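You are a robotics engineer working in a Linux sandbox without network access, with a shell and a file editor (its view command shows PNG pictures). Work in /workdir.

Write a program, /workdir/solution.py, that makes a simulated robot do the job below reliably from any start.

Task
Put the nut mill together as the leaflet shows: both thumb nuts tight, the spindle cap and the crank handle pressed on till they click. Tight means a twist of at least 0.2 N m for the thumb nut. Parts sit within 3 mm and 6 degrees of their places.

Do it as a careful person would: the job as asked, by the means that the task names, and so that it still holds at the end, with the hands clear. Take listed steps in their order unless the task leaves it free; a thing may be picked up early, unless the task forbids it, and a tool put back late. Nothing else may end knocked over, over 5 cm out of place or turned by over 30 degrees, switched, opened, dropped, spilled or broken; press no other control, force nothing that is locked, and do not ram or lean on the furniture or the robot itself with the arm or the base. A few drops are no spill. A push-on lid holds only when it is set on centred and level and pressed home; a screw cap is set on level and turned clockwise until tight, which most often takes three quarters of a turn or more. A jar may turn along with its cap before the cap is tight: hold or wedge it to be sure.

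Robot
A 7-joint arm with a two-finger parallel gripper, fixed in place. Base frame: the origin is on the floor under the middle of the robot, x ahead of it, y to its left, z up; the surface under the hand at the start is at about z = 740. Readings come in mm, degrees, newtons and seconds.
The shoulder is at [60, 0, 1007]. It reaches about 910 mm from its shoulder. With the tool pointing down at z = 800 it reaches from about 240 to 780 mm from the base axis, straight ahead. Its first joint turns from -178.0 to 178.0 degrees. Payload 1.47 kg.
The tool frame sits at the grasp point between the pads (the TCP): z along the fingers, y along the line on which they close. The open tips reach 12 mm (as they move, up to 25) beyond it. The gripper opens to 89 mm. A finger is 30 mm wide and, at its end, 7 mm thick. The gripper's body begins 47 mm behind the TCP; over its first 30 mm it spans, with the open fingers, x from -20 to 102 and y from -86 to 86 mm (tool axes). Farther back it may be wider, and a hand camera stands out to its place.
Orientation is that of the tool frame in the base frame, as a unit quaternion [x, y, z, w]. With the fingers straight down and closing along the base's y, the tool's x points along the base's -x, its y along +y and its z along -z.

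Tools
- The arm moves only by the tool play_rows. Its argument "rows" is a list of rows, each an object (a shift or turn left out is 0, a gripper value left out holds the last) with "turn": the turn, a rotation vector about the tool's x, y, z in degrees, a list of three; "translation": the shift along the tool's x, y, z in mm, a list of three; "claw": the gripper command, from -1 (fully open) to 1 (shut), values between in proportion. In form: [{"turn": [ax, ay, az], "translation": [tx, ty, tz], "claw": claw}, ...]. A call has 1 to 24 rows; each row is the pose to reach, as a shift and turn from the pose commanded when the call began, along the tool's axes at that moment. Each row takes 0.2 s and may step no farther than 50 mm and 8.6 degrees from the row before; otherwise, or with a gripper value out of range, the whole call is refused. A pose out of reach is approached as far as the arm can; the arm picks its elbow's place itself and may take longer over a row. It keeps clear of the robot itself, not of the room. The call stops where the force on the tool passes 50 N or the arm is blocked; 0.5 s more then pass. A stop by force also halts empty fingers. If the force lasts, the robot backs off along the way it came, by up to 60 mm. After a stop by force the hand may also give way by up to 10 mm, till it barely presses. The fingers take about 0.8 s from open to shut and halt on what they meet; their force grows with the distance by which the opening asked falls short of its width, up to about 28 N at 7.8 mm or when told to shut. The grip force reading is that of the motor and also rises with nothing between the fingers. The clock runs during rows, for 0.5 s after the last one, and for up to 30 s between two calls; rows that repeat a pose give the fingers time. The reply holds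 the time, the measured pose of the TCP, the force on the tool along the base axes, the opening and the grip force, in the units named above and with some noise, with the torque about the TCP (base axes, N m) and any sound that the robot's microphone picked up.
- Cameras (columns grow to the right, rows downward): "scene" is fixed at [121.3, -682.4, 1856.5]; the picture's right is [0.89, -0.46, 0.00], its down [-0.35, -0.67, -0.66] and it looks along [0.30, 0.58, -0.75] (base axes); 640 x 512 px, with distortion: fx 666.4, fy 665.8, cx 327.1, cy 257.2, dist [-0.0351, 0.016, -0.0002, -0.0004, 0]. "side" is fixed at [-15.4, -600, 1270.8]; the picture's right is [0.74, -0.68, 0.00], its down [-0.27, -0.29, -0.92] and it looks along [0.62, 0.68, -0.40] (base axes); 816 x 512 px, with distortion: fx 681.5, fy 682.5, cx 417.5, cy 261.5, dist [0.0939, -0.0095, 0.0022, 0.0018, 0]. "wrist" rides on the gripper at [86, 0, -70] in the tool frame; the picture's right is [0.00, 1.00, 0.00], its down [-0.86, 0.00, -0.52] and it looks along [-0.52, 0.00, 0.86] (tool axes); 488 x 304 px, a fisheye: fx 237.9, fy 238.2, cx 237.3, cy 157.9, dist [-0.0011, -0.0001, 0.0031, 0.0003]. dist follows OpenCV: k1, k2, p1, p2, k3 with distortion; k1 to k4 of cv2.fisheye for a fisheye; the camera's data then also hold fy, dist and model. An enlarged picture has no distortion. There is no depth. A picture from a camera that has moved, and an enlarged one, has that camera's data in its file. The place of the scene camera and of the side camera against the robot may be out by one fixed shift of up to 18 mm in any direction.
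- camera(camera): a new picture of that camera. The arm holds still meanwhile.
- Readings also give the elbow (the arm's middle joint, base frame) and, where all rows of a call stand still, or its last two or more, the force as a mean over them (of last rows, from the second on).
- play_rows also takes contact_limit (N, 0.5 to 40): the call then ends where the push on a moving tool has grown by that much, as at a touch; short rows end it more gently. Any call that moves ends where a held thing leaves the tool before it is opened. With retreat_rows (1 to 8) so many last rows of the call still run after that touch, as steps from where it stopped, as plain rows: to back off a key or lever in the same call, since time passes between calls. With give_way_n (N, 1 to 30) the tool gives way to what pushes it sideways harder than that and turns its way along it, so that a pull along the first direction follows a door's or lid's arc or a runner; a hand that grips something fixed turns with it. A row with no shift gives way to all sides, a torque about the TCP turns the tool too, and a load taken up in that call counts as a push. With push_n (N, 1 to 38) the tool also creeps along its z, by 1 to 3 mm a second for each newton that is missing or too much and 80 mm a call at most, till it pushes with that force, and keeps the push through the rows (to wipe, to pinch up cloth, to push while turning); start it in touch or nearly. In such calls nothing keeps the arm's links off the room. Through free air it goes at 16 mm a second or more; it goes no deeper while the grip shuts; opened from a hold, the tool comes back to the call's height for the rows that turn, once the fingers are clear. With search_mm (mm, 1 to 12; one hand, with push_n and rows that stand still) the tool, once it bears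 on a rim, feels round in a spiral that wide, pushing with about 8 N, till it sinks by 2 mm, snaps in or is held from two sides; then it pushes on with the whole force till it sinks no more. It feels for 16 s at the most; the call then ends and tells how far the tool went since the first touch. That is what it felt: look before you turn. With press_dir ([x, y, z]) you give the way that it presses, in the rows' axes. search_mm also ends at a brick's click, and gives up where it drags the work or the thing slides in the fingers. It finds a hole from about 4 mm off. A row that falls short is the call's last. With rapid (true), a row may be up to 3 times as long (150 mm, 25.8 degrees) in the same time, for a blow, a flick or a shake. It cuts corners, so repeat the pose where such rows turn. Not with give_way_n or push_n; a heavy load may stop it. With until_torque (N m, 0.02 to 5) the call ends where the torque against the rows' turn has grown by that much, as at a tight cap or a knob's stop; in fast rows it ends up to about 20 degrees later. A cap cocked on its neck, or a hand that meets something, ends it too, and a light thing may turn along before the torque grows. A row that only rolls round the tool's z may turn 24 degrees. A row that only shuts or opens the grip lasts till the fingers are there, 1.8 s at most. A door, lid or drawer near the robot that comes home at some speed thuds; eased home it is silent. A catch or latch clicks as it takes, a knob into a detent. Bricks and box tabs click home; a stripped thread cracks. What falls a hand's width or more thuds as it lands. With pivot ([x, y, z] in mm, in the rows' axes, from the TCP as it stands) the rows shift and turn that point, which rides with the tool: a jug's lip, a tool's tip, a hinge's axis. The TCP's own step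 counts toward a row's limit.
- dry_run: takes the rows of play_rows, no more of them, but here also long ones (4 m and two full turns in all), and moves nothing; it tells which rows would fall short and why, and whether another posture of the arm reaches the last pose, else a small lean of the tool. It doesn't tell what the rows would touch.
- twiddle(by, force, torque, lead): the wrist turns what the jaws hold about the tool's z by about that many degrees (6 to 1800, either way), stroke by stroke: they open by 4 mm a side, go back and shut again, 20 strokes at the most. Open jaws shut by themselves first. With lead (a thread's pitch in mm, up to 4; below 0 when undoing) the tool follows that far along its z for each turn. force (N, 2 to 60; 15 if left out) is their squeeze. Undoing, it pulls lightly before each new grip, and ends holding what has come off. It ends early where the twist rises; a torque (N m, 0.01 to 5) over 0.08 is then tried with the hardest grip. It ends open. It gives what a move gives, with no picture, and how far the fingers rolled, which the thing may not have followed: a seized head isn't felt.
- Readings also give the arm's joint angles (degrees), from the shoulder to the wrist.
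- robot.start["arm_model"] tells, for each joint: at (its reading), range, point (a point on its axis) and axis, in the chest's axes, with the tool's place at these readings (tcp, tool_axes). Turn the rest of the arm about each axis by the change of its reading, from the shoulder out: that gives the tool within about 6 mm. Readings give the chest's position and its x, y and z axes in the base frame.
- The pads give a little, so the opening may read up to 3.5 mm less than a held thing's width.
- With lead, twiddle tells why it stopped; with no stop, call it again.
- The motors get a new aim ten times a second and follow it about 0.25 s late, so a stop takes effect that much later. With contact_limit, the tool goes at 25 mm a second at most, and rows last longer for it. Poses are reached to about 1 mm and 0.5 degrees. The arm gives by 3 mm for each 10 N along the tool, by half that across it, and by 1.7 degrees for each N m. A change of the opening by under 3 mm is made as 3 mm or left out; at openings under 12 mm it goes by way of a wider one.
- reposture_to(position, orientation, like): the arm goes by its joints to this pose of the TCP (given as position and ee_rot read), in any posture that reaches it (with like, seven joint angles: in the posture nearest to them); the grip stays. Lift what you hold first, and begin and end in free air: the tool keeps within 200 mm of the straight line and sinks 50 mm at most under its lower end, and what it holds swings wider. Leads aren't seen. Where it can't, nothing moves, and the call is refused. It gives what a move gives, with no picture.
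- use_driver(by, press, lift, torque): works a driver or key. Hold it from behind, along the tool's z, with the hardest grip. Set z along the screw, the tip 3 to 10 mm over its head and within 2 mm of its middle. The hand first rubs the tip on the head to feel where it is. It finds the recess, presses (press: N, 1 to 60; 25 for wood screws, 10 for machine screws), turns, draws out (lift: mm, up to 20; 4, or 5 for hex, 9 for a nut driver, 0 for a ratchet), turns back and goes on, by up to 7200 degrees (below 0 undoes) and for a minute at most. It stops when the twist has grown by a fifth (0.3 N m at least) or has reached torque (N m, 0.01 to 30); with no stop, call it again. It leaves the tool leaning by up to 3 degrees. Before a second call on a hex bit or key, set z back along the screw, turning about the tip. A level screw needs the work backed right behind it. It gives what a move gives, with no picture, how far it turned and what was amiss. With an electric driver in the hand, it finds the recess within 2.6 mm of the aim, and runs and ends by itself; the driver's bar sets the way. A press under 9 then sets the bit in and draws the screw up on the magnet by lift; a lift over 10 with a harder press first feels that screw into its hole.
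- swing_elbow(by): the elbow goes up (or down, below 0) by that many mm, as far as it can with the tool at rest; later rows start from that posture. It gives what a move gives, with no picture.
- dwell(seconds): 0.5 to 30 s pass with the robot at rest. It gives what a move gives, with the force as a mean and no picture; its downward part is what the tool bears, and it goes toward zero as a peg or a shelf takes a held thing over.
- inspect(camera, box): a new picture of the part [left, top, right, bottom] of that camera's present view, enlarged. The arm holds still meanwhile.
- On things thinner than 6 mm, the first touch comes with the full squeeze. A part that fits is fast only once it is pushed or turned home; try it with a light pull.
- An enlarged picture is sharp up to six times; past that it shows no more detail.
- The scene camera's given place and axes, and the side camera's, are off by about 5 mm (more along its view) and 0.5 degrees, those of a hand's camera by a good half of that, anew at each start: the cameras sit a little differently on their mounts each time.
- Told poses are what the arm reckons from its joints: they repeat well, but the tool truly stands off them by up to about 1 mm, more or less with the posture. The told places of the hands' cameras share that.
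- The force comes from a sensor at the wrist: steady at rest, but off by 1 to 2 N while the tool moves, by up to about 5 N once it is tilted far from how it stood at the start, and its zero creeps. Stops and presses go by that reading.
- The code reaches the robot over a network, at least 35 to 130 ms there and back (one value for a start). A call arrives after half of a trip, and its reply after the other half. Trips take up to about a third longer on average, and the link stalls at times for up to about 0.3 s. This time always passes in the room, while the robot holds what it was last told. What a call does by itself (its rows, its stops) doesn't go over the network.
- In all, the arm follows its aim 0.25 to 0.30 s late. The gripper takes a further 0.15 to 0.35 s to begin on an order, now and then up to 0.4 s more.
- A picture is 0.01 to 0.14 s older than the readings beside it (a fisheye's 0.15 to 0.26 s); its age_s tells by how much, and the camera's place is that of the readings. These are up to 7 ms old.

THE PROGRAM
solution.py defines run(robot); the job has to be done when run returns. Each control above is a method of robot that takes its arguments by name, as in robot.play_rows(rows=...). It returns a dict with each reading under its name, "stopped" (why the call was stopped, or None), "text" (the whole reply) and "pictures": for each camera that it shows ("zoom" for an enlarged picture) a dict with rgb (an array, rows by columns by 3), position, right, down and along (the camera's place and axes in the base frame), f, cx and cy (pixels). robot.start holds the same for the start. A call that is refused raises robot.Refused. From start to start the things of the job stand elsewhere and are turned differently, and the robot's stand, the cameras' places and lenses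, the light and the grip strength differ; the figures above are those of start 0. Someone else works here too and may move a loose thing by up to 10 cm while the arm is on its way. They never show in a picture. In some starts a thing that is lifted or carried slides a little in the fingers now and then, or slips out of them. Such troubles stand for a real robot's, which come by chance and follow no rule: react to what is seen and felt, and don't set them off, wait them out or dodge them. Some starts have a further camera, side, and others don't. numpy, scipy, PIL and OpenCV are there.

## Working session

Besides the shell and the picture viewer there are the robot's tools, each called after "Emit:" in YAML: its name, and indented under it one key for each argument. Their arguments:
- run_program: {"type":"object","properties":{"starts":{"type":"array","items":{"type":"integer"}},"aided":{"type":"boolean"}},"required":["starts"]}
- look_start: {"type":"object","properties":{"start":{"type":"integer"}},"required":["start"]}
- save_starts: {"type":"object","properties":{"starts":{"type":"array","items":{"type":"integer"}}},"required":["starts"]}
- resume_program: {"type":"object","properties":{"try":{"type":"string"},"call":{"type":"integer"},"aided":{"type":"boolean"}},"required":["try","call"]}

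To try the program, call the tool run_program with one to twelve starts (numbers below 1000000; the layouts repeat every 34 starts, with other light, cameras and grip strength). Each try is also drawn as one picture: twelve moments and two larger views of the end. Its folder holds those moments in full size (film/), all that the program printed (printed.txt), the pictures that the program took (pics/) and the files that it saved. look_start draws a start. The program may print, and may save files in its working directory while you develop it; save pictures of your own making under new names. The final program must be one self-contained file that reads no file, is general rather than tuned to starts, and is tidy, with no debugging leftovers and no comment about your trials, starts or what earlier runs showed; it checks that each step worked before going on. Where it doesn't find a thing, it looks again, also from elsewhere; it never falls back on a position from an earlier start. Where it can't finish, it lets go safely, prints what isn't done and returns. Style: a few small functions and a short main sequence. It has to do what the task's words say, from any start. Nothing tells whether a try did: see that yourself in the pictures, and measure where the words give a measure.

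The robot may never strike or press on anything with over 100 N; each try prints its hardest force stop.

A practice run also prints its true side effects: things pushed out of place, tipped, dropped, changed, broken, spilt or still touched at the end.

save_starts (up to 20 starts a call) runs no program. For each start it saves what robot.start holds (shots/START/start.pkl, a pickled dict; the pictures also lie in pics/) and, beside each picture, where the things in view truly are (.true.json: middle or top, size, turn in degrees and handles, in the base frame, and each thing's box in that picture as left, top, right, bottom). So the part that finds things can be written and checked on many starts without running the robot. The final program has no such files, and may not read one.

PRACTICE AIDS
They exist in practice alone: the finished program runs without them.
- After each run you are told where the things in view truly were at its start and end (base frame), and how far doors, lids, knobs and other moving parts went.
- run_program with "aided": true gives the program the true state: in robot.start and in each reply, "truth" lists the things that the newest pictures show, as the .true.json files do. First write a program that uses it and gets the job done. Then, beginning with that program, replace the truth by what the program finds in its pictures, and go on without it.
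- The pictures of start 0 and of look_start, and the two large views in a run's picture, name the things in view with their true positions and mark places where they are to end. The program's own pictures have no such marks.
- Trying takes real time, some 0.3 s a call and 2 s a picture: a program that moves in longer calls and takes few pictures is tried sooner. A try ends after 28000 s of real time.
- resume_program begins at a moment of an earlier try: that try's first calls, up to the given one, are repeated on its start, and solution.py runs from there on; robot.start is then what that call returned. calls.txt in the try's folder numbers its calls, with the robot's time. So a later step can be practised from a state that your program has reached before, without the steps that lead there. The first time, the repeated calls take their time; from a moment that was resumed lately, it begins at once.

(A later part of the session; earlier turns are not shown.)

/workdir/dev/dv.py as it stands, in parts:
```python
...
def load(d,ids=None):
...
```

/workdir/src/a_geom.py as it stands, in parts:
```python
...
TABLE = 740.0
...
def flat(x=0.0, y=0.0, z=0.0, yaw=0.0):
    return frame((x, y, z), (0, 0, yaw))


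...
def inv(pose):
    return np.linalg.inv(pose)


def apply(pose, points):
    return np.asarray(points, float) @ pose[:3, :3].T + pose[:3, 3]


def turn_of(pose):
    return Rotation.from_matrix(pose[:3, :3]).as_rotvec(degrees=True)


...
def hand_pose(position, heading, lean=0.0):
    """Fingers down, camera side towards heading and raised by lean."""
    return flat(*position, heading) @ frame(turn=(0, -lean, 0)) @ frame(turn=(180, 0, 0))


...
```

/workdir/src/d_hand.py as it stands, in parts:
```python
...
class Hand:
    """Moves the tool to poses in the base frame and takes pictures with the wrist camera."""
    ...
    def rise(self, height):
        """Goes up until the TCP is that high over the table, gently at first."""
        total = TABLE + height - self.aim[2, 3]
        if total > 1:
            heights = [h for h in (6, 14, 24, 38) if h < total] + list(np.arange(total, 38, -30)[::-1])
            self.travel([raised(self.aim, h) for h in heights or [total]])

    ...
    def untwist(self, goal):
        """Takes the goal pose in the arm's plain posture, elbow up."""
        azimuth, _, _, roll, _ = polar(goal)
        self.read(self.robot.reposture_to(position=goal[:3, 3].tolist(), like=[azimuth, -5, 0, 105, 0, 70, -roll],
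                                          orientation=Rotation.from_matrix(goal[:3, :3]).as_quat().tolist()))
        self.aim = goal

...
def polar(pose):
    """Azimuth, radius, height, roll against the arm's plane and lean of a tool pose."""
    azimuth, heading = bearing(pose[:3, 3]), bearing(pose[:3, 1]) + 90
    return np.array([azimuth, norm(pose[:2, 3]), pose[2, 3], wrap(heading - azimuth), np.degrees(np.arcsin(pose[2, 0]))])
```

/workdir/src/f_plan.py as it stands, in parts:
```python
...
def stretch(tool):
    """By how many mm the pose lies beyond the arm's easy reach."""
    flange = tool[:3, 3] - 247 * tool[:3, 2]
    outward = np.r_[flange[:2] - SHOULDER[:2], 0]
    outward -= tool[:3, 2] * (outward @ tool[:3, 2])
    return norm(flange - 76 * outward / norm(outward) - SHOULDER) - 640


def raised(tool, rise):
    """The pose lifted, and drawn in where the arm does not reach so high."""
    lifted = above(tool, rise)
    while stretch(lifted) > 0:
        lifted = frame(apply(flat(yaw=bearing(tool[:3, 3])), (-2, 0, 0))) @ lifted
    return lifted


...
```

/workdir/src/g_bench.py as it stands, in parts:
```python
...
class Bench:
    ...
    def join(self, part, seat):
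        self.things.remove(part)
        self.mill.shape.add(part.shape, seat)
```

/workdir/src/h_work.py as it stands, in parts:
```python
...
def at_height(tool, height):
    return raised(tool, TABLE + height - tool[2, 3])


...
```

```bash
cd /workdir; cat src/g_bench.py src/h_work.py
```

```text
# ---------------------------------------------------------------- keeping track of the table

SEEN = 0.38


def spots(azimuths, radii):
    return [(azimuth, radius) for k, azimuth in enumerate(azimuths) for radius in radii[::(-1) ** k]]


SWEEPS = [spots((39, 13, -13, -39), (350, 515, 700, 890)), spots((-52, -26, 0, 26, 52), (400, 600, 800))]


def survey(hand, places):
    """Two pictures of the table at each azimuth and radius."""
    hand.rise(310)
    views, z = [], hand.aim[2, 3] if hand.load else TABLE + 310
    for azimuth, radius in places:
        reach, lean = (np.interp(radius, (350, 515, 700, 890), v) for v in ((380, 480, 600, 720), (0, 10, 20, 30)))
        hand.swing(raised(hand_pose(apply(flat(yaw=azimuth), (reach, 0, z)), azimuth, lean), 0))
        views += [hand.picture(box) for box in ((60, 0, 245, 185), (230, 0, 415, 185))]
    return views


def views_around(hand, base):
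    azimuth, views = bearing(base.place), []
    hand.swing(hand_pose(base.place + 310 * UP, azimuth))
    hand.untwist(hand.aim)
    for roll, height in ((-135, 230), (-45, 300), (45, 230), (135, 300)):
        hand.swing(hand_pose(apply(flat(*base.place, azimuth + roll), (30, 0, height)), azimuth + roll))
        views.append(hand.look(base, 25))
    return views


def first_look(hand):
    """Finds the base and calibrates the camera on it; returns the base and the pictures of the table."""
    told = hand.mount.copy()
    hand.rise(360)
    hand.untwist(hand_pose(apply(flat(yaw=39), (380, 0, TABLE + 360)), 39))
    for places in SWEEPS * 2:
        views = survey(hand, places)
        base = find(Chart(views), Thing("base", flat(z=TABLE), base_shape()), [])
        if base and calibrate(base, views_around(hand, base), views) > 0.55:
            return base, views
        hand.mount[:] = told
    raise Mishap("the base cannot be found")


class Bench:
    """What is known of the table: the mill as far as it is built, and the things around it."""

    def __init__(self, hand):
        self.hand = hand
        self.mill, views = first_look(hand)
        chart, missing = Chart(views), []
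        self.things = [self.mill] + find_leaflet(chart)
        for kind in list(COLOURS)[1:]:
            for _ in range(2 if kind in ("nut", "sleeve") else 1):
                model = Thing(kind, flat(z=TABLE))
                thing = find(chart, model, self.things)
                (self.things if thing else missing).append(thing or model)
        parts = [t for t in self.things if t.kind != "leaflet"]
        refine(parts, views, self.things, reaches=(1.5, 1, 0.7, 0.5), calibrate=True)
        log("mount", hand.mount[:3, 3], turn_of(hand.mount))  # dev
        self.area = ConvexHull(np.concatenate([apply(t.pose, t.shape.skin)[:, :2] for t in parts]))
        for thing in missing:
            self.search(thing, SWEEPS[::-1])
            self.things.append(thing)

    def others(self, thing):
        return [t for t in self.things if t is not thing]

    def search(self, thing, sweeps=None):
        """Looks for a thing that has moved: near its last place, then all over the table."""
        azimuth, radius = bearing(thing.place), norm(thing.place[:2])
        known = [t for t in self.others(thing) if t is not self.hand.load]
        for places in sweeps or [spots((azimuth - 8, azimuth + 8), (radius - 60, radius + 60))] + SWEEPS:
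            found = find(Chart(survey(self.hand, places)), Thing(thing.kind, flat(z=TABLE), thing.shape), known)
            if found:
                thing.pose = found.pose
                return
        raise Mishap(f"the {thing.kind} cannot be found")

    def measure(self, thing, view, shifts, slack, others, blur=0.7, pivot=np.eye(4)):
        """How well the view shows the thing within the shifts of its pose, and in which pose it does."""
        trial = Thing(thing.kind, thing.pose, thing.shape)
        snap(trial, [view], pivot @ shifts @ inv(pivot), others, blur)
        met = refine([trial], [view], others, slack, (2, 1.5, 1, 0.7, 0.5, 0.4, 0.4), pivot=pivot)
        score = snap(trial, [view], np.eye(4)[None], others, 0.35 if "tip" in thing.kind else 0.7)
        log("   see", thing.kind, float(score), float(met), "d", (trial.place - thing.place) @ view.tool[:3, :3], "turn", turn_of(inv(thing.pose) @ trial.pose), versus(self.hand, trial))  # dev
        shot(view, [trial], others, thing.kind)  # dev
        note(self, trial, thing.pose, score, others)  # dev
        return score, trial.pose

    def sight(self, thing, reach, others=None):
        """Measures a resting thing that is at most reach mm off; tells whether it was seen."""
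        shifts = shift_grid(reach, reach / 8, np.arange(-3, 3.1) if thing.kind in SYMMETRY else [0])
        view = self.hand.look(thing, reach + 6)
        score, pose = self.measure(thing, view, shifts, ON_TABLE, others or self.others(thing), max(reach / 7, 0.6))
        if score > SEEN:
            thing.pose = pose
        return score > SEEN

    def sight_load(self):
        """Measures how the load sits in the fingers. It may have slid down, or, less likely, askew."""
        hand, load = self.hand, self.hand.load
        view = hand.look(load, 16)
        down = np.array([flat(z=z) for z in np.arange(-13, 3, 0.5)])
        score, pose = self.measure(load, view, down, (0.07, 1, 3, 0.3, 0.2, 1), [self.mill], pivot=hand.pads)
        askew = np.array([frame((x, 0, z), (0, pitch, 0)) for x in range(-6, 7) for z in range(-20, 4) for pitch in range(-18, 19, 2)])
        rival, other = self.measure(load, view, askew, (3, 1, 3, 0.5, 2, 1), [self.mill], pivot=hand.pads)
        if max(score, rival) > SEEN:
            load.pose = other if rival > score + 0.1 or score < SEEN else pose
            hand.held = inv(hand.pose) @ load.pose
        return max(score, rival) > SEEN

    def sight_on_mill(self, part, seat, span):
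        """Looks for the part on its seat and up to span mm above; returns its height there, or None."""
        trial = Thing(part.kind, self.mill.pose @ seat)
        view, slack = self.hand.look(trial, 10 + span / 2), (0.1, 0.1, 1, 0.1, 0.1, 2)
        near = shift_grid(2 if part.kind == "cup" else 0.5, 0.5, range(-5, 6) if part.kind == "crank" else [0])
        seated = self.measure(trial, view, near, slack, [self.mill])
        high = self.measure(trial, view, np.array([flat(z=z) for z in np.arange(4, span, 0.5)]), slack, [self.mill])
        score, pose = high if high[0] > seated[0] + 0.05 else seated
        log("SEAT", part.kind, float(seated[0]), float(high[0]), (inv(trial.pose) @ pose)[:3, 3], round(yaw_of(inv(trial.pose) @ pose), 1), versus(self.hand, trial, True))  # dev
        if score < SEEN:
            return None
        part.pose = pose
        return pose[2, 3] - trial.place[2]

    def hover(self, seat, roll):
        place = apply(self.mill.pose, (*seat[:2, 3], self.mill.shape.top + 70))
        self.hand.rise(place[2] - TABLE)
        self.hand.swing(raised(hand_pose(place, bearing(place) + roll), 0), 89)

    def locate(self, part, seat, span):
        """Finds the part on the mill, from up to three sides, or else on the table; returns its height over the seat."""
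        if self.over_mill(part):
            for roll in (None, -100, 100):
                if roll:
                    self.hover(seat, roll)
                height = self.sight_on_mill(part, seat, span if roll else 20)
                if height is not None:
                    return height
        self.search(part)
        return np.inf

    def over_mill(self, part):
        return self.mill.shape.distance(apply(inv(self.mill.pose), [(*part.place[:2], TABLE + 5)]))[0] < 20

    def crank_turn(self, seat):
        """By how many degrees the crank has turned out of its place."""
        crank, turns = Thing("crank", self.mill.pose @ seat), np.array([flat(yaw=yaw) for yaw in range(-180, 180)])
        for roll in (0, 100, -100):
            self.hover(flat(), roll)
            score, pose = self.measure(crank, self.hand.look(self.mill, 20), turns, (0.5, 0.5, 0.3, 0.1, 0.1, 5), [], pivot=inv(DROOP))
            log("CRANK", float(score), yaw_of(inv(crank.pose) @ pose), versus(self.hand, crank, True))  # dev
            if score > 0.3:
                return yaw_of(inv(crank.pose) @ pose)
        raise Mishap("the crank is not seen")

    def relax_arm(self):
        if self.hand.twisted():
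            log("UNTWIST", self.hand.joints)  # dev
            self.hand.swing(hand_pose(self.mill.place + 360 * UP, bearing(self.mill.place)))
            self.hand.untwist(self.hand.aim)

    def next_part(self, kind):
        for stand in [t for t in self.things if t.kind == "stand" and kind == "spindle"]:
            self.things.append(Thing("spindle", above(stand.pose, IN_STAND)))
            stand.kind, stand.shape = "empty stand", SHAPES["empty stand"]
        return next(t for t in self.things if t.kind == kind)

    def join(self, part, seat):
        self.things.remove(part)
        self.mill.shape.add(part.shape, seat)


# ---------------------------------------------------------------- handling parts

SPINDLE_TOP, CRUISE = 200.0, 285.0
DROOP = frame((0, 0, 0.6), (0, 3.6, 0))


def at_height(tool, height):
    return raised(tool, TABLE + height - tool[2, 3])


def carry_height(bench):
    hand = bench.hand
    lowest = apply(hand.load.pose, hand.load.shape.skin)[:, 2].min()
    return bench.mill.shape.top + 40 + hand.pose[2, 3] - lowest


def take(bench, part, grip):
    """Comes down on the part, measuring it on the way, and grips it."""
    hand = bench.hand
    hand.swing(at_height(part.pose @ grip.tool, CRUISE), open_for(grip.width))
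    clear = part.shape.top - apply(grip.tool, (0, 0, tip_reach(grip.width)))[2]
    require(bench.sight(part, 8), f"the {part.kind} is not at its place")
    hand.line(raised(part.pose @ grip.tool, clear + 25))
    require(bench.sight(part, 4), f"the {part.kind} has moved")
    hand.line(raised(part.pose @ grip.tool, clear + 10))
    require(not hand.feel(part.pose @ grip.tool, 4, 6), f"something is in the way of the {part.kind}")
    require(bench.sight(part, 3), f"the {part.kind} has moved")
    hand.grasp(part, grip)


def carry_over(bench, pose):
    bench.hand.rise(carry_height(bench))
    bench.hand.swing(at_height(bench.hand.bring(pose), carry_height(bench)))
    return bench.sight_load()


def set_down(bench, place):
    hand = bench.hand
    carry_over(bench, place)
    hand.line(raised(hand.bring(place), 30))
    bench.sight_load()
    if not hand.feel(hand.bring(above(place, 6)), 4, 5):
        hand.feel(hand.bring(above(place, -1.5)), 1, 4)


def make_room(bench, part, seats):
    """Moves a part that no grip can take straight to its seat."""
    hand, others = bench.hand, bench.others(part)
    if grip := plan_move(part, seats, others, bench.area):
        log("regrip", part.kind, float(grip.cost), polar(part.pose @ grip.tool), polar(grip.goal @ grip.tool))  # dev
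        take(bench, part, grip)
        set_down(bench, grip.goal)
    elif grip := plan_drag(part, seats, others, bench.area):
        log("drag", part.kind, float(grip.cost), polar(part.pose @ grip.tool), polar(grip.goal @ grip.tool))  # dev
        take(bench, part, grip)
        hand.feel(above(hand.bring(grip.goal), 1), 3, 6)
    require(grip, f"the {part.kind} cannot be gripped where it is")
    hand.release()
    hand.rise(CRUISE)


def height_over(seat, thing):
    return apply(inv(seat), thing.place)[2]


def line_up(bench, step, seat):
    """Holds the part over its seat and measures both; returns the pose that the part is to take."""
    hand, mill = bench.hand, bench.mill
    hand.line(hand.bring(mill.pose @ seat @ flat(z=step.entry + (36 if step.guide else 22))))
    require(bench.sight(mill, 3), "the mill has moved")
    goal = mill.pose @ seat
    tip = step.guide and Thing(step.guide, goal @ flat(z=step.entry))
    if tip and bench.sight(tip, 2 if step.guide == "stud tip" else 3, [hand.load]):
        goal[:3, 3] = apply(tip.pose, (0, 0, -step.entry))
    require(bench.sight_load(), f"the {step.kind} is not seen in the fingers")
    return goal


def lower(hand, step, goal):
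    """Lowers the part until it is stopped or at its seat; tells whether it has gone in."""
    end = step.short or -1.5
    hand.line(hand.bring(goal @ flat(z=step.entry + 12)))
    for height, pace, limit in ((step.entry - 6, 1.2, 4), (end + 7, 4, 8), (end, 1, 6)):
        tool = hand.bring(goal @ flat(z=max(height, end)))
        if tool[2, 3] < hand.pose[2, 3] - 1 and hand.feel(tool, pace, limit) and hand.feel(tool, 1, limit):
            break
    log("   lowered to", float(height_over(goal, hand.load)))  # dev
    return height_over(goal, hand.load) < step.short + step.play


def insert(bench, step, seat):
    """Carries the part to the mill and into its seat. Where it meets a rim, aims again a little aside."""
    hand, mill = bench.hand, bench.mill
    require(carry_over(bench, mill.pose @ seat), f"the {step.kind} is not seen in the fingers")
    if not bench.sight(mill, 8):
        bench.search(mill)
        carry_over(bench, mill.pose @ seat)
    for aside in ((0, 0, 0), (0, 0, 0), (0.9, 0, 0), (-0.9, 0, 0), (0, 0.9, 0), (0, -0.9, 0)):
        goal = frame(hand.aim[:3, :3] @ aside) @ line_up(bench, step, seat)
        if lower(hand, step, goal):
            return
        hand.feel(frame((step.entry + 10 - height_over(goal, hand.load)) * goal[:3, 2]) @ hand.aim, 4, 20)
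    raise Mishap(f"the {step.kind} does not go in")


def slide_back(bench):
    bench.hand.line(above(bench.hand.aim, 2))
    bench.hand.feel(frame(5 * bench.mill.pose[:3, 1]) @ bench.hand.aim, 1, 3)


def tighten(bench):
    for _ in range(5):
        if stopped := bench.hand.twiddle(by=1800, force=15, torque=0.3, lead=1.25):
            break
    require("twist" in str(stopped), "the nut does not get tight")


def press(bench):
    hand = bench.hand
    free = hand.force
    for _ in range(12):
        if not hand.clicked and norm(hand.force - free) < 30:
            hand.feel(frame(-3 * hand.load.pose[:3, 2]) @ hand.aim, 1, 20)
    log("   pressed", (inv(bench.mill.pose) @ hand.load.pose)[:3, 3], hand.clicked, hand.force)  # dev
    hand.line(hand.pose)
    require(hand.clicked, f"the {hand.load.kind} does not click")


def press_and_align(bench):
    """Presses the handle on, and by it turns the crank into line with the bridge."""
    hand, mill = bench.hand, bench.mill
    press(bench)
    off = bearing(apply(inv(mill.pose), hand.load.place))
    log("   crank off", float(off))  # dev
    if abs(off) > 2:
        turns = np.linspace(0, -off, int(abs(off) / 3) + 2)
        hand.travel([mill.pose @ flat(yaw=turn) @ inv(mill.pose) @ hand.aim for turn in turns])


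# ---------------------------------------------------------------- the job

# A step: the part's seat on the base; how high over it the part meets the mill; the tip that it goes over; how high
# the hand has to let go; how much higher the part may stop and still be in; and what is done with it then.
Step = collections.namedtuple("Step", "kind seat entry guide short play finish", defaults=(None, 0, 2.5, None))
STEPS = [
    Step("cup", flat(z=12), 54, finish=slide_back),
    Step("deck", flat(z=66), 104),
    Step("burr ring", flat(z=72), 15),
    Step("spindle", flat(z=68), 32),
    Step("auger", flat(z=102), 98, "spindle tip", short=11),
    Step("sleeve", flat(-STUD, 0, 72), 98, "stud tip"),
    Step("sleeve", flat(STUD, 0, 72), 98, "stud tip"),
    Step("hopper", flat(z=87), 113, short=11),
    Step("bridge", flat(z=146), 54),
    Step("nut", flat(-STUD, 0, 154), 16, "stud tip", play=12, finish=tighten),
    Step("nut", flat(STUD, 0, 154), 16, "stud tip", play=12, finish=tighten),
    Step("collar", flat(z=154), 46, "spindle tip"),
    Step("red ring", flat(z=166), 34, "spindle tip"),
    Step("crank", flat(z=177), 23, "spindle tip"),
    Step("cap", flat(z=194), 6, "spindle tip", play=5, finish=press),
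    Step("handle", flat(z=177) @ DROOP @ flat(PIN, 0, 7), 26, "pin tip", play=12, finish=press_and_align),
]


def resting(step):
    """Where the part lies once it is let go: the crank hangs a little on the spindle."""
    return step.seat @ DROOP if step.kind == "crank" else step.seat


def mount(bench, step, part):
    """Takes the part from where it is to its seat, fastens it and lets go."""
    hand, mill = bench.hand, bench.mill
    seat = flat(y=-5) @ step.seat if step.kind == "cup" else step.seat
    if step.kind == "handle":
        seat = flat(yaw=bench.crank_turn(flat(z=177) @ DROOP)) @ seat
    for _ in range(3):
        bench.relax_arm()
        seats = turns_of(step.kind, mill.pose @ seat @ flat(z=step.short))
        if grip := plan_grip(part, seats, bench.others(part), (0,) if step.kind == "nut" else LEANS):
            break
        make_room(bench, part, seats)
    require(grip, f"the {step.kind} cannot be gripped where it is")
    log("plan", step.kind, float(grip.cost), polar(part.pose @ grip.tool), polar(grip.goal @ grip.tool))  # dev
    seat = inv(mill.pose) @ grip.goal @ flat(z=-step.short)
    take(bench, part, grip)
    if norm(part.place - apply(mill.pose, seat[:3, 3])) > step.play:
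        insert(bench, step, seat)
    if step.finish:
        step.finish(bench)
    hand.release()
    hand.line(above(hand.aim, 25), 8)


def back_off(bench):
    """Puts down what the hand holds and takes the hand out of the way."""
    hand = bench.hand
    with contextlib.suppress(Mishap):
        if hand.load and norm(hand.load.place - hand.taken_from[:3, 3]) > 5:
            set_down(bench, hand.taken_from)
    hand.release()
    hand.rise(CRUISE)


def fit(bench, step):
    """Fits one part and sees that it sits. After a mishap, finds the part again and starts over."""
    part = bench.next_part(step.kind)
    for _ in range(8):
        try:
            mount(bench, step, part)
            fastened = True
        except Mishap as mishap:
            log("MISHAP", mishap, bool(bench.hand.load), "hand at", (inv(bench.mill.pose) @ bench.hand.pose)[:3, 3], versus(bench.hand, part, True))  # dev
            print(f"{mishap}; looking again")
            back_off(bench)
            fastened = not step.finish
        height = bench.locate(part, resting(step), step.entry + 6)
        if fastened and height < 2.5:
            bench.hand.rise(CRUISE)
            return bench.join(part, step.seat)
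    raise Mishap(f"the {step.kind} could not be fitted")
```

```bash
cd /workdir; cat dev/common.py dev/m_full.py dev/dv.py dev/build.sh dev/lint.sh dev/sub.py; ls runs | tail -40
```

```text
import pickle, json, os
from PIL import Image
np.set_printoptions(precision=2, suppress=True, linewidth=200)
NAMES={'nut mill base':'base','meal cup':'cup','mill deck':'deck','burr ring':'burr ring','burr spindle':'spindle','feed auger':'auger','copper hopper':'hopper','spacer sleeve':'sleeve','mill bridge':'bridge','blue thrust collar':'collar','red setting ring':'red ring','mill crank':'crank','thumb nut':'nut','spindle cap':'cap','handle':'handle'}
def from_truth(t):
    k=NAMES[t['name']]; off={'cup':(0,11,0),'crank':(-32.75,0,0)}.get(k,(0,0,0))
    return Thing(k,flat(t['centre'][0],t['centre'][1],t['foot_top_z'][0],t['yaw'])@frame(off))
CALLS=[0]
class Counted:
    def __init__(s,r): s.r=r; s.start=r.start; s.Refused=r.Refused
    def __getattr__(s,n):
        def f(**k):
            out=getattr(s.r,n)(**k); CALLS[0]+=1; return out
        return f
def shot(view,things,others,name):
    im=np.clip(np.exp(view.image)-20,0,255).astype(np.uint8).copy()
    for t in things:
        rows=view.edges(t,others)
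        for u,v in view.pixels(apply(t.pose,rows[:,:3])) if len(rows) else (): im[int(round(v)),int(round(u))]=(255,0,255)
    Image.fromarray(im).save('o%03d_%s.png'%(CALLS[0],name.replace(' ','_')))
def extra(h): return [l for l in h.reply['text'].split('\n') if l.split(':')[0] not in('truth','stops so far','t','position','ee_rot','contact_force','mean force','torque','gripper_width','gripper_force','joint angles','elbow','chest position','chest axes') and not l.startswith('joints allow') and 'changed by as much as was asked' not in l]
def log(*a):
    with open('log.txt','a') as f: print('[%d]'%CALLS[0],*[('%.2f'%x if isinstance(x,float) else x) for x in a],file=f)
    if a[0] in ('DONE','FAILED'): print(*a)
def versus(h,t,scene=False):
    tr=h.robot.camera(camera='scene').get('truth',[]) if scene and AIDED[0] else h.reply.get('truth',[])
    k={'stand':'spindle'}.get(t.kind,t.kind)
    c=[x for x in tr if NAMES.get(x['name'])==k]
    if not c: return ''
    x=min(c,key=lambda x:norm(np.array(x['centre'])-t.place)); p=from_truth(x)
    if scene:
        b=[from_truth(y) for y in tr if y['name']=='nut mill base']
        return 'TRUE %s tilt %s yaw %s'%((inv(b[0].pose)@p.pose)[:3,3].round(1) if b else x['centre'],x['tilt'],wrap(x['yaw']-yaw_of(b[0].pose)).round() if b else '')
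    return 'err %s t%s'%((t.place-p.place).round(1),x['tilt'])
AIDED=[False]
def save(bench,k):
    h=bench.hand
    pickle.dump((CALLS[0],k,{a:v for a,v in h.__dict__.items() if a not in('robot','reply')},[(t.kind,t.pose,t.shape.__dict__ if t.kind=='base' else None) for t in bench.things],bench.area.points,{a:v for a,v in bench.__dict__.items() if a not in ('hand','things','mill','area')}),open('state%02d.pkl'%k,'wb')); log('=== step',k,'t',h.reply['t'])
def restore(robot,f):
    CALLS[0],k,d,ts,pts,rest=pickle.load(open(f,'rb')); h=Hand.__new__(Hand); h.__dict__.update(d); h.robot=robot; h.reply=robot.start
    b=Bench.__new__(Bench); b.__dict__.update(rest); b.hand=h; b.things=[]; b.area=ConvexHull(pts)
    for kind,p,sd in ts:
        t=Thing(kind,p)
        if sd:
            t.shape=base_shape(); b.mill=t; h.clicked=False
            for s in STEPS[:k]: t.shape.add(SHAPES[s.kind],s.seat)
        b.things.append(t)
    return b,k

MEAS=[]
def note(b,t,before,score,others):
    h=b.hand
    MEAS.append(dict(shot=len(SHOTS)-1,call=CALLS[0],kind=t.kind,before=before,after=t.pose.copy(),score=score,others=[(o.kind,o.pose.copy()) for o in others],load=h.load is t,pads=getattr(h,'pads',None),truth=h.reply.get('truth'),step=STEP[0],mount=h.mount.copy()))
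STEP=[0]
RESUME=None
def run(robot):
    AIDED[0]='truth' in robot.start
    robot=Counted(robot)
    try:
        bench,first=restore(robot,RESUME) if RESUME else (Bench(Hand(robot)),0)
        for k in range(first,len(STEPS)):
            STEP[0]=k; save(bench,k); fit(bench,STEPS[k])
        log('DONE')
    except Mishap as m: log('FAILED',m)
    finally: pickle.dump((SHOTS,MEAS),open('meas.pkl','wb'))
import sys,pickle,glob,json; sys.path.insert(0,'/workdir/dev')
from mont import *
import numpy as np
np.set_printoptions(precision=2, suppress=True, linewidth=200)
for f in sorted(glob.glob('/workdir/src/[a-y]_*.py')): exec(compile(open(f).read(),f,'exec'))
NAMES={'nut mill base':'base','meal cup':'cup','mill deck':'deck','burr ring':'burr ring','burr spindle':'spindle','feed auger':'auger','copper hopper':'hopper','spacer sleeve':'sleeve','mill bridge':'bridge','blue thrust collar':'collar','red setting ring':'red ring','mill crank':'crank','thumb nut':'nut','spindle cap':'cap','handle':'handle'}
def from_truth(t):
    k=NAMES[t['name']]; off={'cup':(0,11,0),'crank':(-32.75,0,0)}.get(k,(0,0,0))
    return Thing(k,flat(t['centre'][0],t['centre'][1],t['foot_top_z'][0],t['yaw'])@frame(off))
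def read_pose(r):
    T=np.eye(4); T[:3,:3]=Rotation.from_quat(r['ee_rot']).as_matrix(); T[:3,3]=r['position']; return T
def overlay(view,things,others=(),up=2):
    im=np.clip(np.exp(view.image)-20,0,255).astype(np.uint8); im=cv2.resize(im,None,fx=up,fy=up,interpolation=cv2.INTER_CUBIC)
    for t in things:
        rows=view.edges(t,others)
        if len(rows):
            for u,v in (view.pixels(apply(t.pose,rows[:,:3]))+0.5)*up-0.5: cv2.circle(im,(int(round(u)),int(round(v))),1,(255,0,255),-1)
    return im
def residuals(things,views,others=(),reach=0.6,show=True):
    import collections
    D=collections.defaultdict(list)
    for v in views:
        for t in things:
            rows=v.edges(t,others); tags=v.tags
            if len(rows)<4: continue
            px,n=v.normals(t.pose,rows); g,w=v.gaps(px,n,max(reach*v.scale(t.place),1.5))
            def sl(d): return ((v.pixels(apply(t.pose,rows[:,:3]+0.1*d))-px)*n).sum(1)*10
            out=np.zeros((len(rows),3))
            for i,(r,tag) in enumerate(zip(rows,tags)):
                if tag[0]=='circle': out[i,:2]=r[:2]-tag[3:5]
                elif tag[0]=='cone': out[i,:2]=r[:2]-tag[1:3]
                elif abs(r[5])>.5: out[i,0]=np.sign(r[0])
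                else:
                    out[i,:2]=np.abs([r[4],r[3]])*np.sign(r[:2])
            out/=norm(out)[:,None]+1e-9
            a,b=sl(out),sl(np.array([0,0,1.]))
            for i,tag in enumerate(tags): D[(t.kind,tag)].append((a[i],b[i],g[i],w[i],v.scale(t.place)))
    for k,l in D.items():
        a,b,g,w,s=np.array(l).T; A=np.c_[a,b]/s[:,None]; g=g/s; x=np.zeros(2)
        for it in range(8):
            W=w/(1+((g-A@x)/(0.5 if it<2 else 0.15))**2); x=np.linalg.solve(A.T@(A*W[:,None])+np.diag([.02,.05]),A.T@(g*W))
        if len(l)>=10: print(k,'n',len(l),'w %.2f'%w.mean(),'dr %.2f dz %.2f'%tuple(x),'mad %.2f'%np.median(abs(g-A@x)))
def truth(n):
    seen={}
    for f in glob.glob(f'/workdir/shots/{n%34}/pics/*.true.json'):
        for t in json.load(open(f))['things']: seen[(t['name'],tuple(t['centre']))]=t
    return [from_truth(t) for t in seen.values()]
def load(d,ids=None):
    import re
    n=int(re.search(r'start(\d+)',d).group(1))
    s=pickle.load(open(f'/workdir/shots/{n}/start.pkl','rb'))
    told=inv(read_pose(s))@camera_pose(s['pictures']['wrist']); mount=told.copy(); V=[]
    for k,f in enumerate(sorted(glob.glob(d+'/pics/*zoom.png'))):
        if ids is not None and k not in ids: V.append(None); continue
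        p=json.load(open(f[:-3]+'json')); p['rgb']=np.array(Image.open(f).convert('RGB'))
        V.append(View(p,camera_pose(p)@inv(told),mount,89))
    return n,told,mount,V
def calib(b,V,T=()):
    for v in V: pass
    snap(b,V,shift_grid(6,1,(-2,0,2)),T,blur=2)
    return refine([b],V,T,calibrate=True,reaches=(6,5,4,3,2,2,1.2,1.2,.8,.5,.5))

def load2(d):
    told,S=pickle.load(open(d+'/shots.pkl','rb')); mount=told.copy(); V=[]
    for f,(pose,op) in zip(sorted(glob.glob(d+'/pics/*zoom.png')),S):
        p=json.load(open(f[:-3]+'json')); p['rgb']=np.array(Image.open(f).convert('RGB'))
        V.append(View(p,pose,mount,op))
    return told,mount,V
def load3(d):
    S,M=pickle.load(open(d+'/meas.pkl','rb')); Z=sorted(glob.glob(d+'/pics/*zoom.png')); Z=Z[len(Z)-len(S):]
    def view(k,mount=None):
        p=json.load(open(Z[k][:-3]+'json')); p['rgb']=np.array(Image.open(Z[k]).convert('RGB'))
        return View(p,S[k][0],(M[-1]['mount'] if mount is None else mount).copy(),S[k][1])
    return view,M
def mill_at(step,pose):
    sh=base_shape()
    for s in STEPS[:step]: sh.add(SHAPES[s.kind],s.seat)
    return Thing('base',pose,sh)
def others_of(m): return [mill_at(m['step'],p) if k=='base' else Thing(k,p) for k,p in m['others']]
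def log(*a): pass
def state(f):
    _,k,d,ts,pts,rest=pickle.load(open(f,'rb')); T=[]
    for kind,p,sd in ts:
        t=Thing(kind,p)
        if sd: t.shape=Shape(); t.shape.__dict__.update(sd)
        T.append(t)
    return T,ConvexHull(pts),d
#!/bin/bash
# build.sh main.py -> solution.py
cd /workdir; cat src/[a-y]_*.py "$@" > solution.py
python3 - <<'F'
import ast,builtins
t=ast.parse(open('/workdir/solution.py').read())
d=set(dir(builtins))
for n in ast.walk(t):
    if isinstance(n,(ast.FunctionDef,ast.ClassDef)): d.add(n.name)
    elif isinstance(n,ast.arg): d.add(n.arg)
    elif isinstance(n,ast.Name) and isinstance(n.ctx,ast.Store): d.add(n.id)
    elif isinstance(n,ast.alias): d.add((n.asname or n.name).split('.')[0])
    elif isinstance(n,ast.ExceptHandler) and n.name: d.add(n.name)
print('undefined:',{n.id for n in ast.walk(t) if isinstance(n,ast.Name) and n.id not in d})
F
def sub(f,*pairs):
    s=open(f).read()
    for a,b in pairs:
        assert a in s,(f,a)
        s=s.replace(a,b)
    open(f,'w').write(s)
008_start0
009_start0
009_start1
009_start11
009_start12
009_start14
009_start2
009_start4
009_start6
009_start8
009_start9
010_start0
011_start0
011_start4
011_start6
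011_start9
012_start0
012_start4
012_start6
013_start0
014_start0
014_start4
014_start9
015_start1
015_start2
015_start6
015_start9
016_start9
017_start10
017_start11
017_start12
017_start13
017_start14
017_start15
017_start16
017_start2
017_start3
017_start5
017_start7
017_start8
```

View /workdir/start0/pics/000_scene.png

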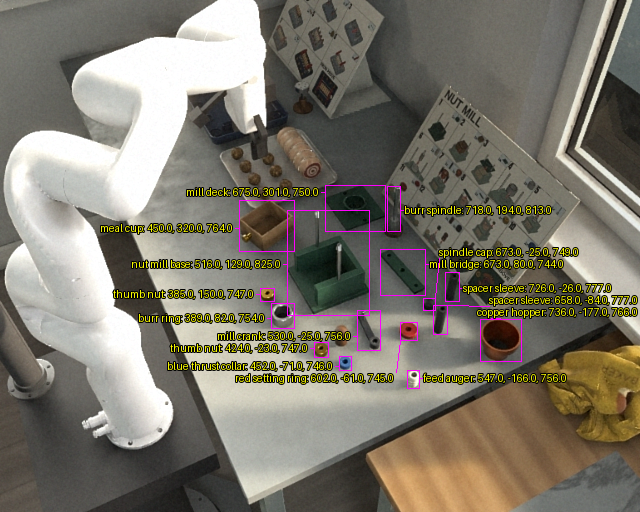

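```bash
cd /workdir; grep -H "MISHAP" runs/01[4-7]*/log.txt | cut -c1-230 | awk '!(/017_start15/ && c++>2)'; grep -h "=== step" runs/017_start2/log.txt | tr '\n' ';'; ls runs/017_start2 | head -5; du -sh runs
```

```text
runs/014_start0/log.txt:[96] MISHAP the deck has moved False TRUE [-175.2   67.     0. ] tilt 0 yaw 4.0
runs/014_start4/log.txt:[66] MISHAP the cup has moved False TRUE [-217.1 -199.8    0. ] tilt 0 yaw 56.0
runs/015_start2/log.txt:[304] MISHAP the bridge is not seen in the fingers True hand at [-57.05   0.61 270.3 ] TRUE [-24.1   1.2 144. ] tilt 56 yaw -180.0
runs/015_start6/log.txt:[124] MISHAP the burr ring has moved False hand at [120.22 119.97  77.6 ] TRUE [145.5  70.3   0. ] tilt 0 yaw -161.0
runs/015_start6/log.txt:[234] MISHAP the part has slipped out of the fingers False hand at [ 32.03 106.9  284.4 ] TRUE [ 32.4 105.7   0. ] tilt 0 yaw 25.0
runs/015_start6/log.txt:[345] MISHAP the part has slipped out of the fingers False hand at [-104.93  153.6    85.8 ] TRUE [-107.6  154.     0. ] tilt 0 yaw 28.0
runs/017_start11/log.txt:[103] MISHAP the part has slipped out of the fingers False hand at [ 218.28 -117.74  128.4 ] TRUE [ 218.3 -114.8    0. ] tilt 0 yaw 35.0
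runs/017_start12/log.txt:[123] MISHAP the part has slipped out of the fingers False hand at [112.37 146.02 184.8 ] TRUE [110.5 146.    0. ] tilt 0 yaw -108.0
runs/017_start12/log.txt:[342] MISHAP the bridge has moved False hand at [122.5  -97.81  58.8 ] TRUE [126.3 -12.6   0. ] tilt 0 yaw -99.0
runs/017_start13/log.txt:[183] MISHAP the auger has moved False hand at [  91.38 -136.58   82.  ] TRUE [ 140.  -120.1    0. ] tilt 0 yaw -33.0
runs/017_start15/log.txt:[416] MISHAP the part has slipped out of the fingers False hand at [-42.42 -89.81 268.8 ] TRUE [ -53.7 -152.1    0. ] tilt 180 yaw -10.0
runs/017_start15/log.txt:[440] MISHAP the collar has moved False hand at [ -52.85 -152.12   27.3 ] TRUE [ -53.7 -152.1    0. ] tilt 180 yaw -10.0
runs/017_start15/log.txt:[464] MISHAP the collar has moved False hand at [ -53.35 -151.92   27.5 ] TRUE [ -53.7 -152.1    0. ] tilt 180 yaw -10.0
runs/017_start2/log.txt:[501] MISHAP the part has slipped out of the fingers False hand at [ -76.25 -240.48  143.6 ] TRUE [ -86.7 -255.6    0. ] tilt 0 yaw 84.0
runs/017_start3/log.txt:[482] MISHAP the cap has moved False hand at [  -8.86 -115.64   68.8 ] TRUE [  18. -198.    0.] tilt 0 yaw -40.0
runs/017_start7/log.txt:[309] MISHAP the bridge has moved False hand at [-22.55 121.49  58.8 ] TRUE [ 43.5 106.2   0. ] tilt 0 yaw -4.0
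runs/017_start8/log.txt:[423] MISHAP the part has slipped out of the fingers False hand at [ 71.33  21.78 267.8 ] TRUE [91.5 55.8  0. ] tilt 180 yaw 143.0
runs/017_start8/log.txt:[626] MISHAP the cap does not go in True hand at [  9.17  -9.61 225.3 ] TRUE [  3.1  -2.5 192. ] tilt 35 yaw 64.0
[60] === step 0 t 74.70;[92] === step 1 t 155.30;[150] === step 2 t 238.50;[178] === step 3 t 278.80;[206] === step 4 t 318.60;[235] === step 5 t 360.70;[264] === step 6 t 403.80;[293] === step 7 t 447.50;[321] === step 8 t 491.10;[364] === step 9 t 565.00;[398] === step 10 t 766.60;[432] === step 11 t 969.80;[461] === step 12 t 1011.10;[490] === step 13 t 1052.00;[545] === step 14 t 1126.00;[578] === step 15 t 1172.90;calls.txt
film
film.png
log.txt
meas.pkl
2.7G	runs
```

```bash
cd /workdir; cp -r src dev/src_017; cat > dev/m_dry.py <<'F'
def run(robot):
    hand=Hand(robot)
    hand.rise(360)
    hand.untwist(hand_pose(apply(flat(yaw=0), (450, 0, TABLE + 330)), 0))
    out={}
    for lean in (-60,-45,-35,35,45,55,60):
      for radius in (320,400,480,560,640,720,800):
        for roll in (0,30,60,90,120,150):
            goal=hand_pose((radius,0,TABLE+26 if -40<lean<58 else TABLE+120),roll,lean)
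            if stretch(goal)>0: out[lean,radius,roll]='far'; continue
            top=at_height(goal,285)
            start,end=polar(hand.aim),polar(top)
            poses=[hand_pose(apply(flat(yaw=a),(r,0,z)),a+ro,le) for a,r,z,ro,le in np.linspace(start,end,17)][1:]+[raised(goal,h) for h in np.linspace(top[2,3]-goal[2,3],0,8)]
            rows=[{"translation": s[:3, 3].tolist(), "turn": turn_of(s).tolist()} for s in inv(hand.aim)@np.array(poses)]
            try: out[lean,radius,roll]=robot.dry_run(rows=rows)['text']
            except robot.Refused as e: out[lean,radius,roll]='REF '+str(e)
    pickle.dump(out,open('dry.pkl','wb'))
F
bash dev/build.sh dev/common.py dev/m_dry.py
```

```text
(no output)
```

Emit:
run_program:
  starts: [0]
  aided: true

```text
start 0: the program ran to its end; ended at 27 s after 239 calls; force stops 0; side effects: none; picture: runs/018_start0/film.png
truly, at the start (base frame, mm): nut mill base middle [516.0, 129.0, 825.0], turned -91.0 degrees; meal cup middle [450.0, 320.0, 764.0], turned -72.0 degrees; mill deck middle [675.0, 301.0, 750.0], turned -90.0 degrees; burr ring middle [389.0, 82.0, 754.0], turned -139.0 degrees; burr spindle middle [718.0, 194.0, 813.0], turned -88.0 degrees; feed auger middle [547.0, -166.0, 756.0], turned -84.0 degrees; copper hopper middle [736.0, -177.0, 766.0], turned -127.0 degrees; spacer sleeve middle [658.0, -84.0, 777.0], turned -66.0 degrees; spacer sleeve middle [726.0, -26.0, 777.0], turned -116.0 degrees; mill bridge middle [673.0, 80.0, 744.0], turned -85.0 degrees; blue thrust collar middle [452.0, -71.0, 746.0], turned 178.0 degrees; red setting ring middle [602.0, -61.0, 745.0], turned 143.0 degrees; mill crank middle [530.0, -25.0, 756.0], turned 83.0 degrees; thumb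 nut middle [424.0, -23.0, 747.0], turned 171.0 degrees; thumb nut middle [385.0, 150.0, 747.0], turned 12.0 degrees; spindle cap middle [673.0, -25.0, 749.0], turned 26.0 degrees
truly, at the end (base frame, mm): nut mill base middle [516.0, 129.0, 825.0], turned -91.0 degrees; meal cup middle [450.0, 320.0, 764.0], turned -72.0 degrees; mill deck middle [675.0, 301.0, 750.0], turned -90.0 degrees; burr ring middle [389.0, 82.0, 754.0], turned -139.0 degrees; burr spindle middle [718.0, 194.0, 813.0], turned -88.0 degrees; feed auger middle [547.0, -166.0, 756.0], turned -84.0 degrees; copper hopper middle [736.0, -177.0, 766.0], turned -127.0 degrees; spacer sleeve middle [658.0, -84.0, 777.0], turned -66.0 degrees; spacer sleeve middle [726.0, -26.0, 777.0], turned -116.0 degrees; mill bridge middle [673.0, 80.0, 744.0], turned -85.0 degrees; blue thrust collar middle [452.0, -71.0, 746.0], turned 178.0 degrees; red setting ring middle [602.0, -61.0, 745.0], turned 143.0 degrees; mill crank middle [530.0, -25.0, 756.0], turned 83.0 degrees; thumb nut middle [424.0, -23.0, 747.0], turned 171.0 degrees; thumb nut middle [385.0, 150.0, 747.0], turned 12.0 degrees; spindle cap middle [673.0, -25.0, 749.0], turned 26.0 degrees
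```

```bash
cd /workdir; python3 - <<'F'
import pickle,collections,re
o=pickle.load(open('runs/018_start0/dry.pkl','rb'))
c=collections.Counter(re.sub(r'[\d.]+','#',v)[:260] for v in o.values())
for k,n in c.most_common(8): print(n,repr(k))
F
```

```text
225 'every row is in reach'
57 'far'
2 'would fall short: row #, #, #, #, # (row #: joint #, # at its end (# is at the shoulder); short by # mm and # degrees; another posture of the arm reaches the last pose)'
1 'would fall short: row #, #, #, #, #, # (row #: joint # at its end (# is at the shoulder); short by # mm and # degrees; no clear posture reaches the last pose from here; it does with the tool turned by [-#, #, -#] degrees about the base axes)'
1 'would fall short: row #, #, # (row #: joint #, # at its end (# is at the shoulder); short by # mm and # degrees; another posture of the arm reaches the last pose)'
1 'would fall short: row #, #, #, # (row #: joint # at its end (# is at the shoulder); short by # mm and # degrees; another posture of the arm reaches the last pose)'
1 'would fall short: row #, #, #, # (row #: joint #, # at its end (# is at the shoulder); short by # mm and # degrees; another posture of the arm reaches the last pose)'
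1 'would fall short: row #, #, #, #, #, # (row #: joint #, # at its end (# is at the shoulder); short by # mm and # degrees; no clear posture reaches the last pose from here; it does with the tool turned by [#, #, #] degrees about the base axes)'
```

```bash
cd /workdir; python3 - <<'F'
import pickle,collections,re
o=pickle.load(open('runs/018_start0/dry.pkl','rb'))
for k,v in o.items():
    if v not in('far','every row is in reach'): print(k,v[17:130])
for lean in (-60,-45,-35,35,45,55,60):
    print(lean,' | '.join(str(r)+':'+''.join({'far':'f','every row is in reach':'.'}.get(o[lean,r,ro],'X') for ro in (0,30,60,90,120,150)) for r in (320,400,480,560,640,720,800)))
F
```

```text
(-60, 320, 150)  row 19, 20, 21, 22, 23, 24 (row 19: joint 4 at its end (1 is at the shoulder); short by 9.0 mm and 0.0 degrees; 
(-45, 320, 150)  row 22, 23, 24 (row 22: joint 2, 4 at its end (1 is at the shoulder); short by 21.0 mm and 0.0 degrees; another 
(-35, 320, 150)  row 21, 22, 23, 24 (row 21: joint 4 at its end (1 is at the shoulder); short by 9.0 mm and 0.0 degrees; another 
(35, 320, 0)  row 20, 21, 22, 23, 24 (row 20: joint 2, 4 at its end (1 is at the shoulder); short by 19.0 mm and 0.0 degrees; 
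(35, 320, 30)  row 21, 22, 23, 24 (row 21: joint 2, 4 at its end (1 is at the shoulder); short by 13.0 mm and 0.0 degrees; anot
(45, 320, 0)  row 19, 20, 21, 22, 23, 24 (row 19: joint 2, 4 at its end (1 is at the shoulder); short by 38.0 mm and 0.0 degre
(45, 320, 30)  row 20, 21, 22, 23, 24 (row 20: joint 2, 4 at its end (1 is at the shoulder); short by 36.0 mm and 0.0 degrees; 
(55, 320, 0)  row 15, 16, 17, 18, 19, 20, 21, 22, 23, 24 (row 15: joint 4 at its end (1 is at the shoulder); short by 7.0 mm a
(55, 320, 30)  row 18, 19, 20, 21, 22, 23, 24 (row 18: the arm would meet the robot's body; short by 23.0 mm and 0.0 degrees; n
(55, 400, 0)  row 24 (row 24: joint 5 at its end (1 is at the shoulder); short by 14.0 mm and 1.0 degrees; another posture of 
(60, 320, 0)  row 14, 15, 16, 17, 18, 19, 20, 21, 22, 23, 24 (row 14: joint 4 at its end (1 is at the shoulder); short by 5.0 
(60, 320, 30)  row 18, 19, 20, 21, 22, 23, 24 (row 18: the arm would meet the robot's body; short by 12.0 mm and 0.0 degrees; a
-60 320:.....X | 400:...... | 480:...... | 560:ff.... | 640:fff... | 720:fff... | 800:ffff..
-45 320:.....X | 400:...... | 480:...... | 560:...... | 640:ff.... | 720:fff... | 800:ffff..
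-35 320:.....X | 400:...... | 480:...... | 560:...... | 640:ff.... | 720:fff... | 800:ffff..
35 320:XX.... | 400:...... | 480:...... | 560:...... | 640:.....f | 720:....ff | 800:...fff
45 320:XX.... | 400:...... | 480:...... | 560:...... | 640:.....f | 720:....ff | 800:...fff
55 320:XX.... | 400:X..... | 480:...... | 560:...... | 640:....ff | 720:....ff | 800:...fff
60 320:XX.... | 400:...... | 480:...... | 560:.....f | 640:....ff | 720:....ff | 800:...fff
```

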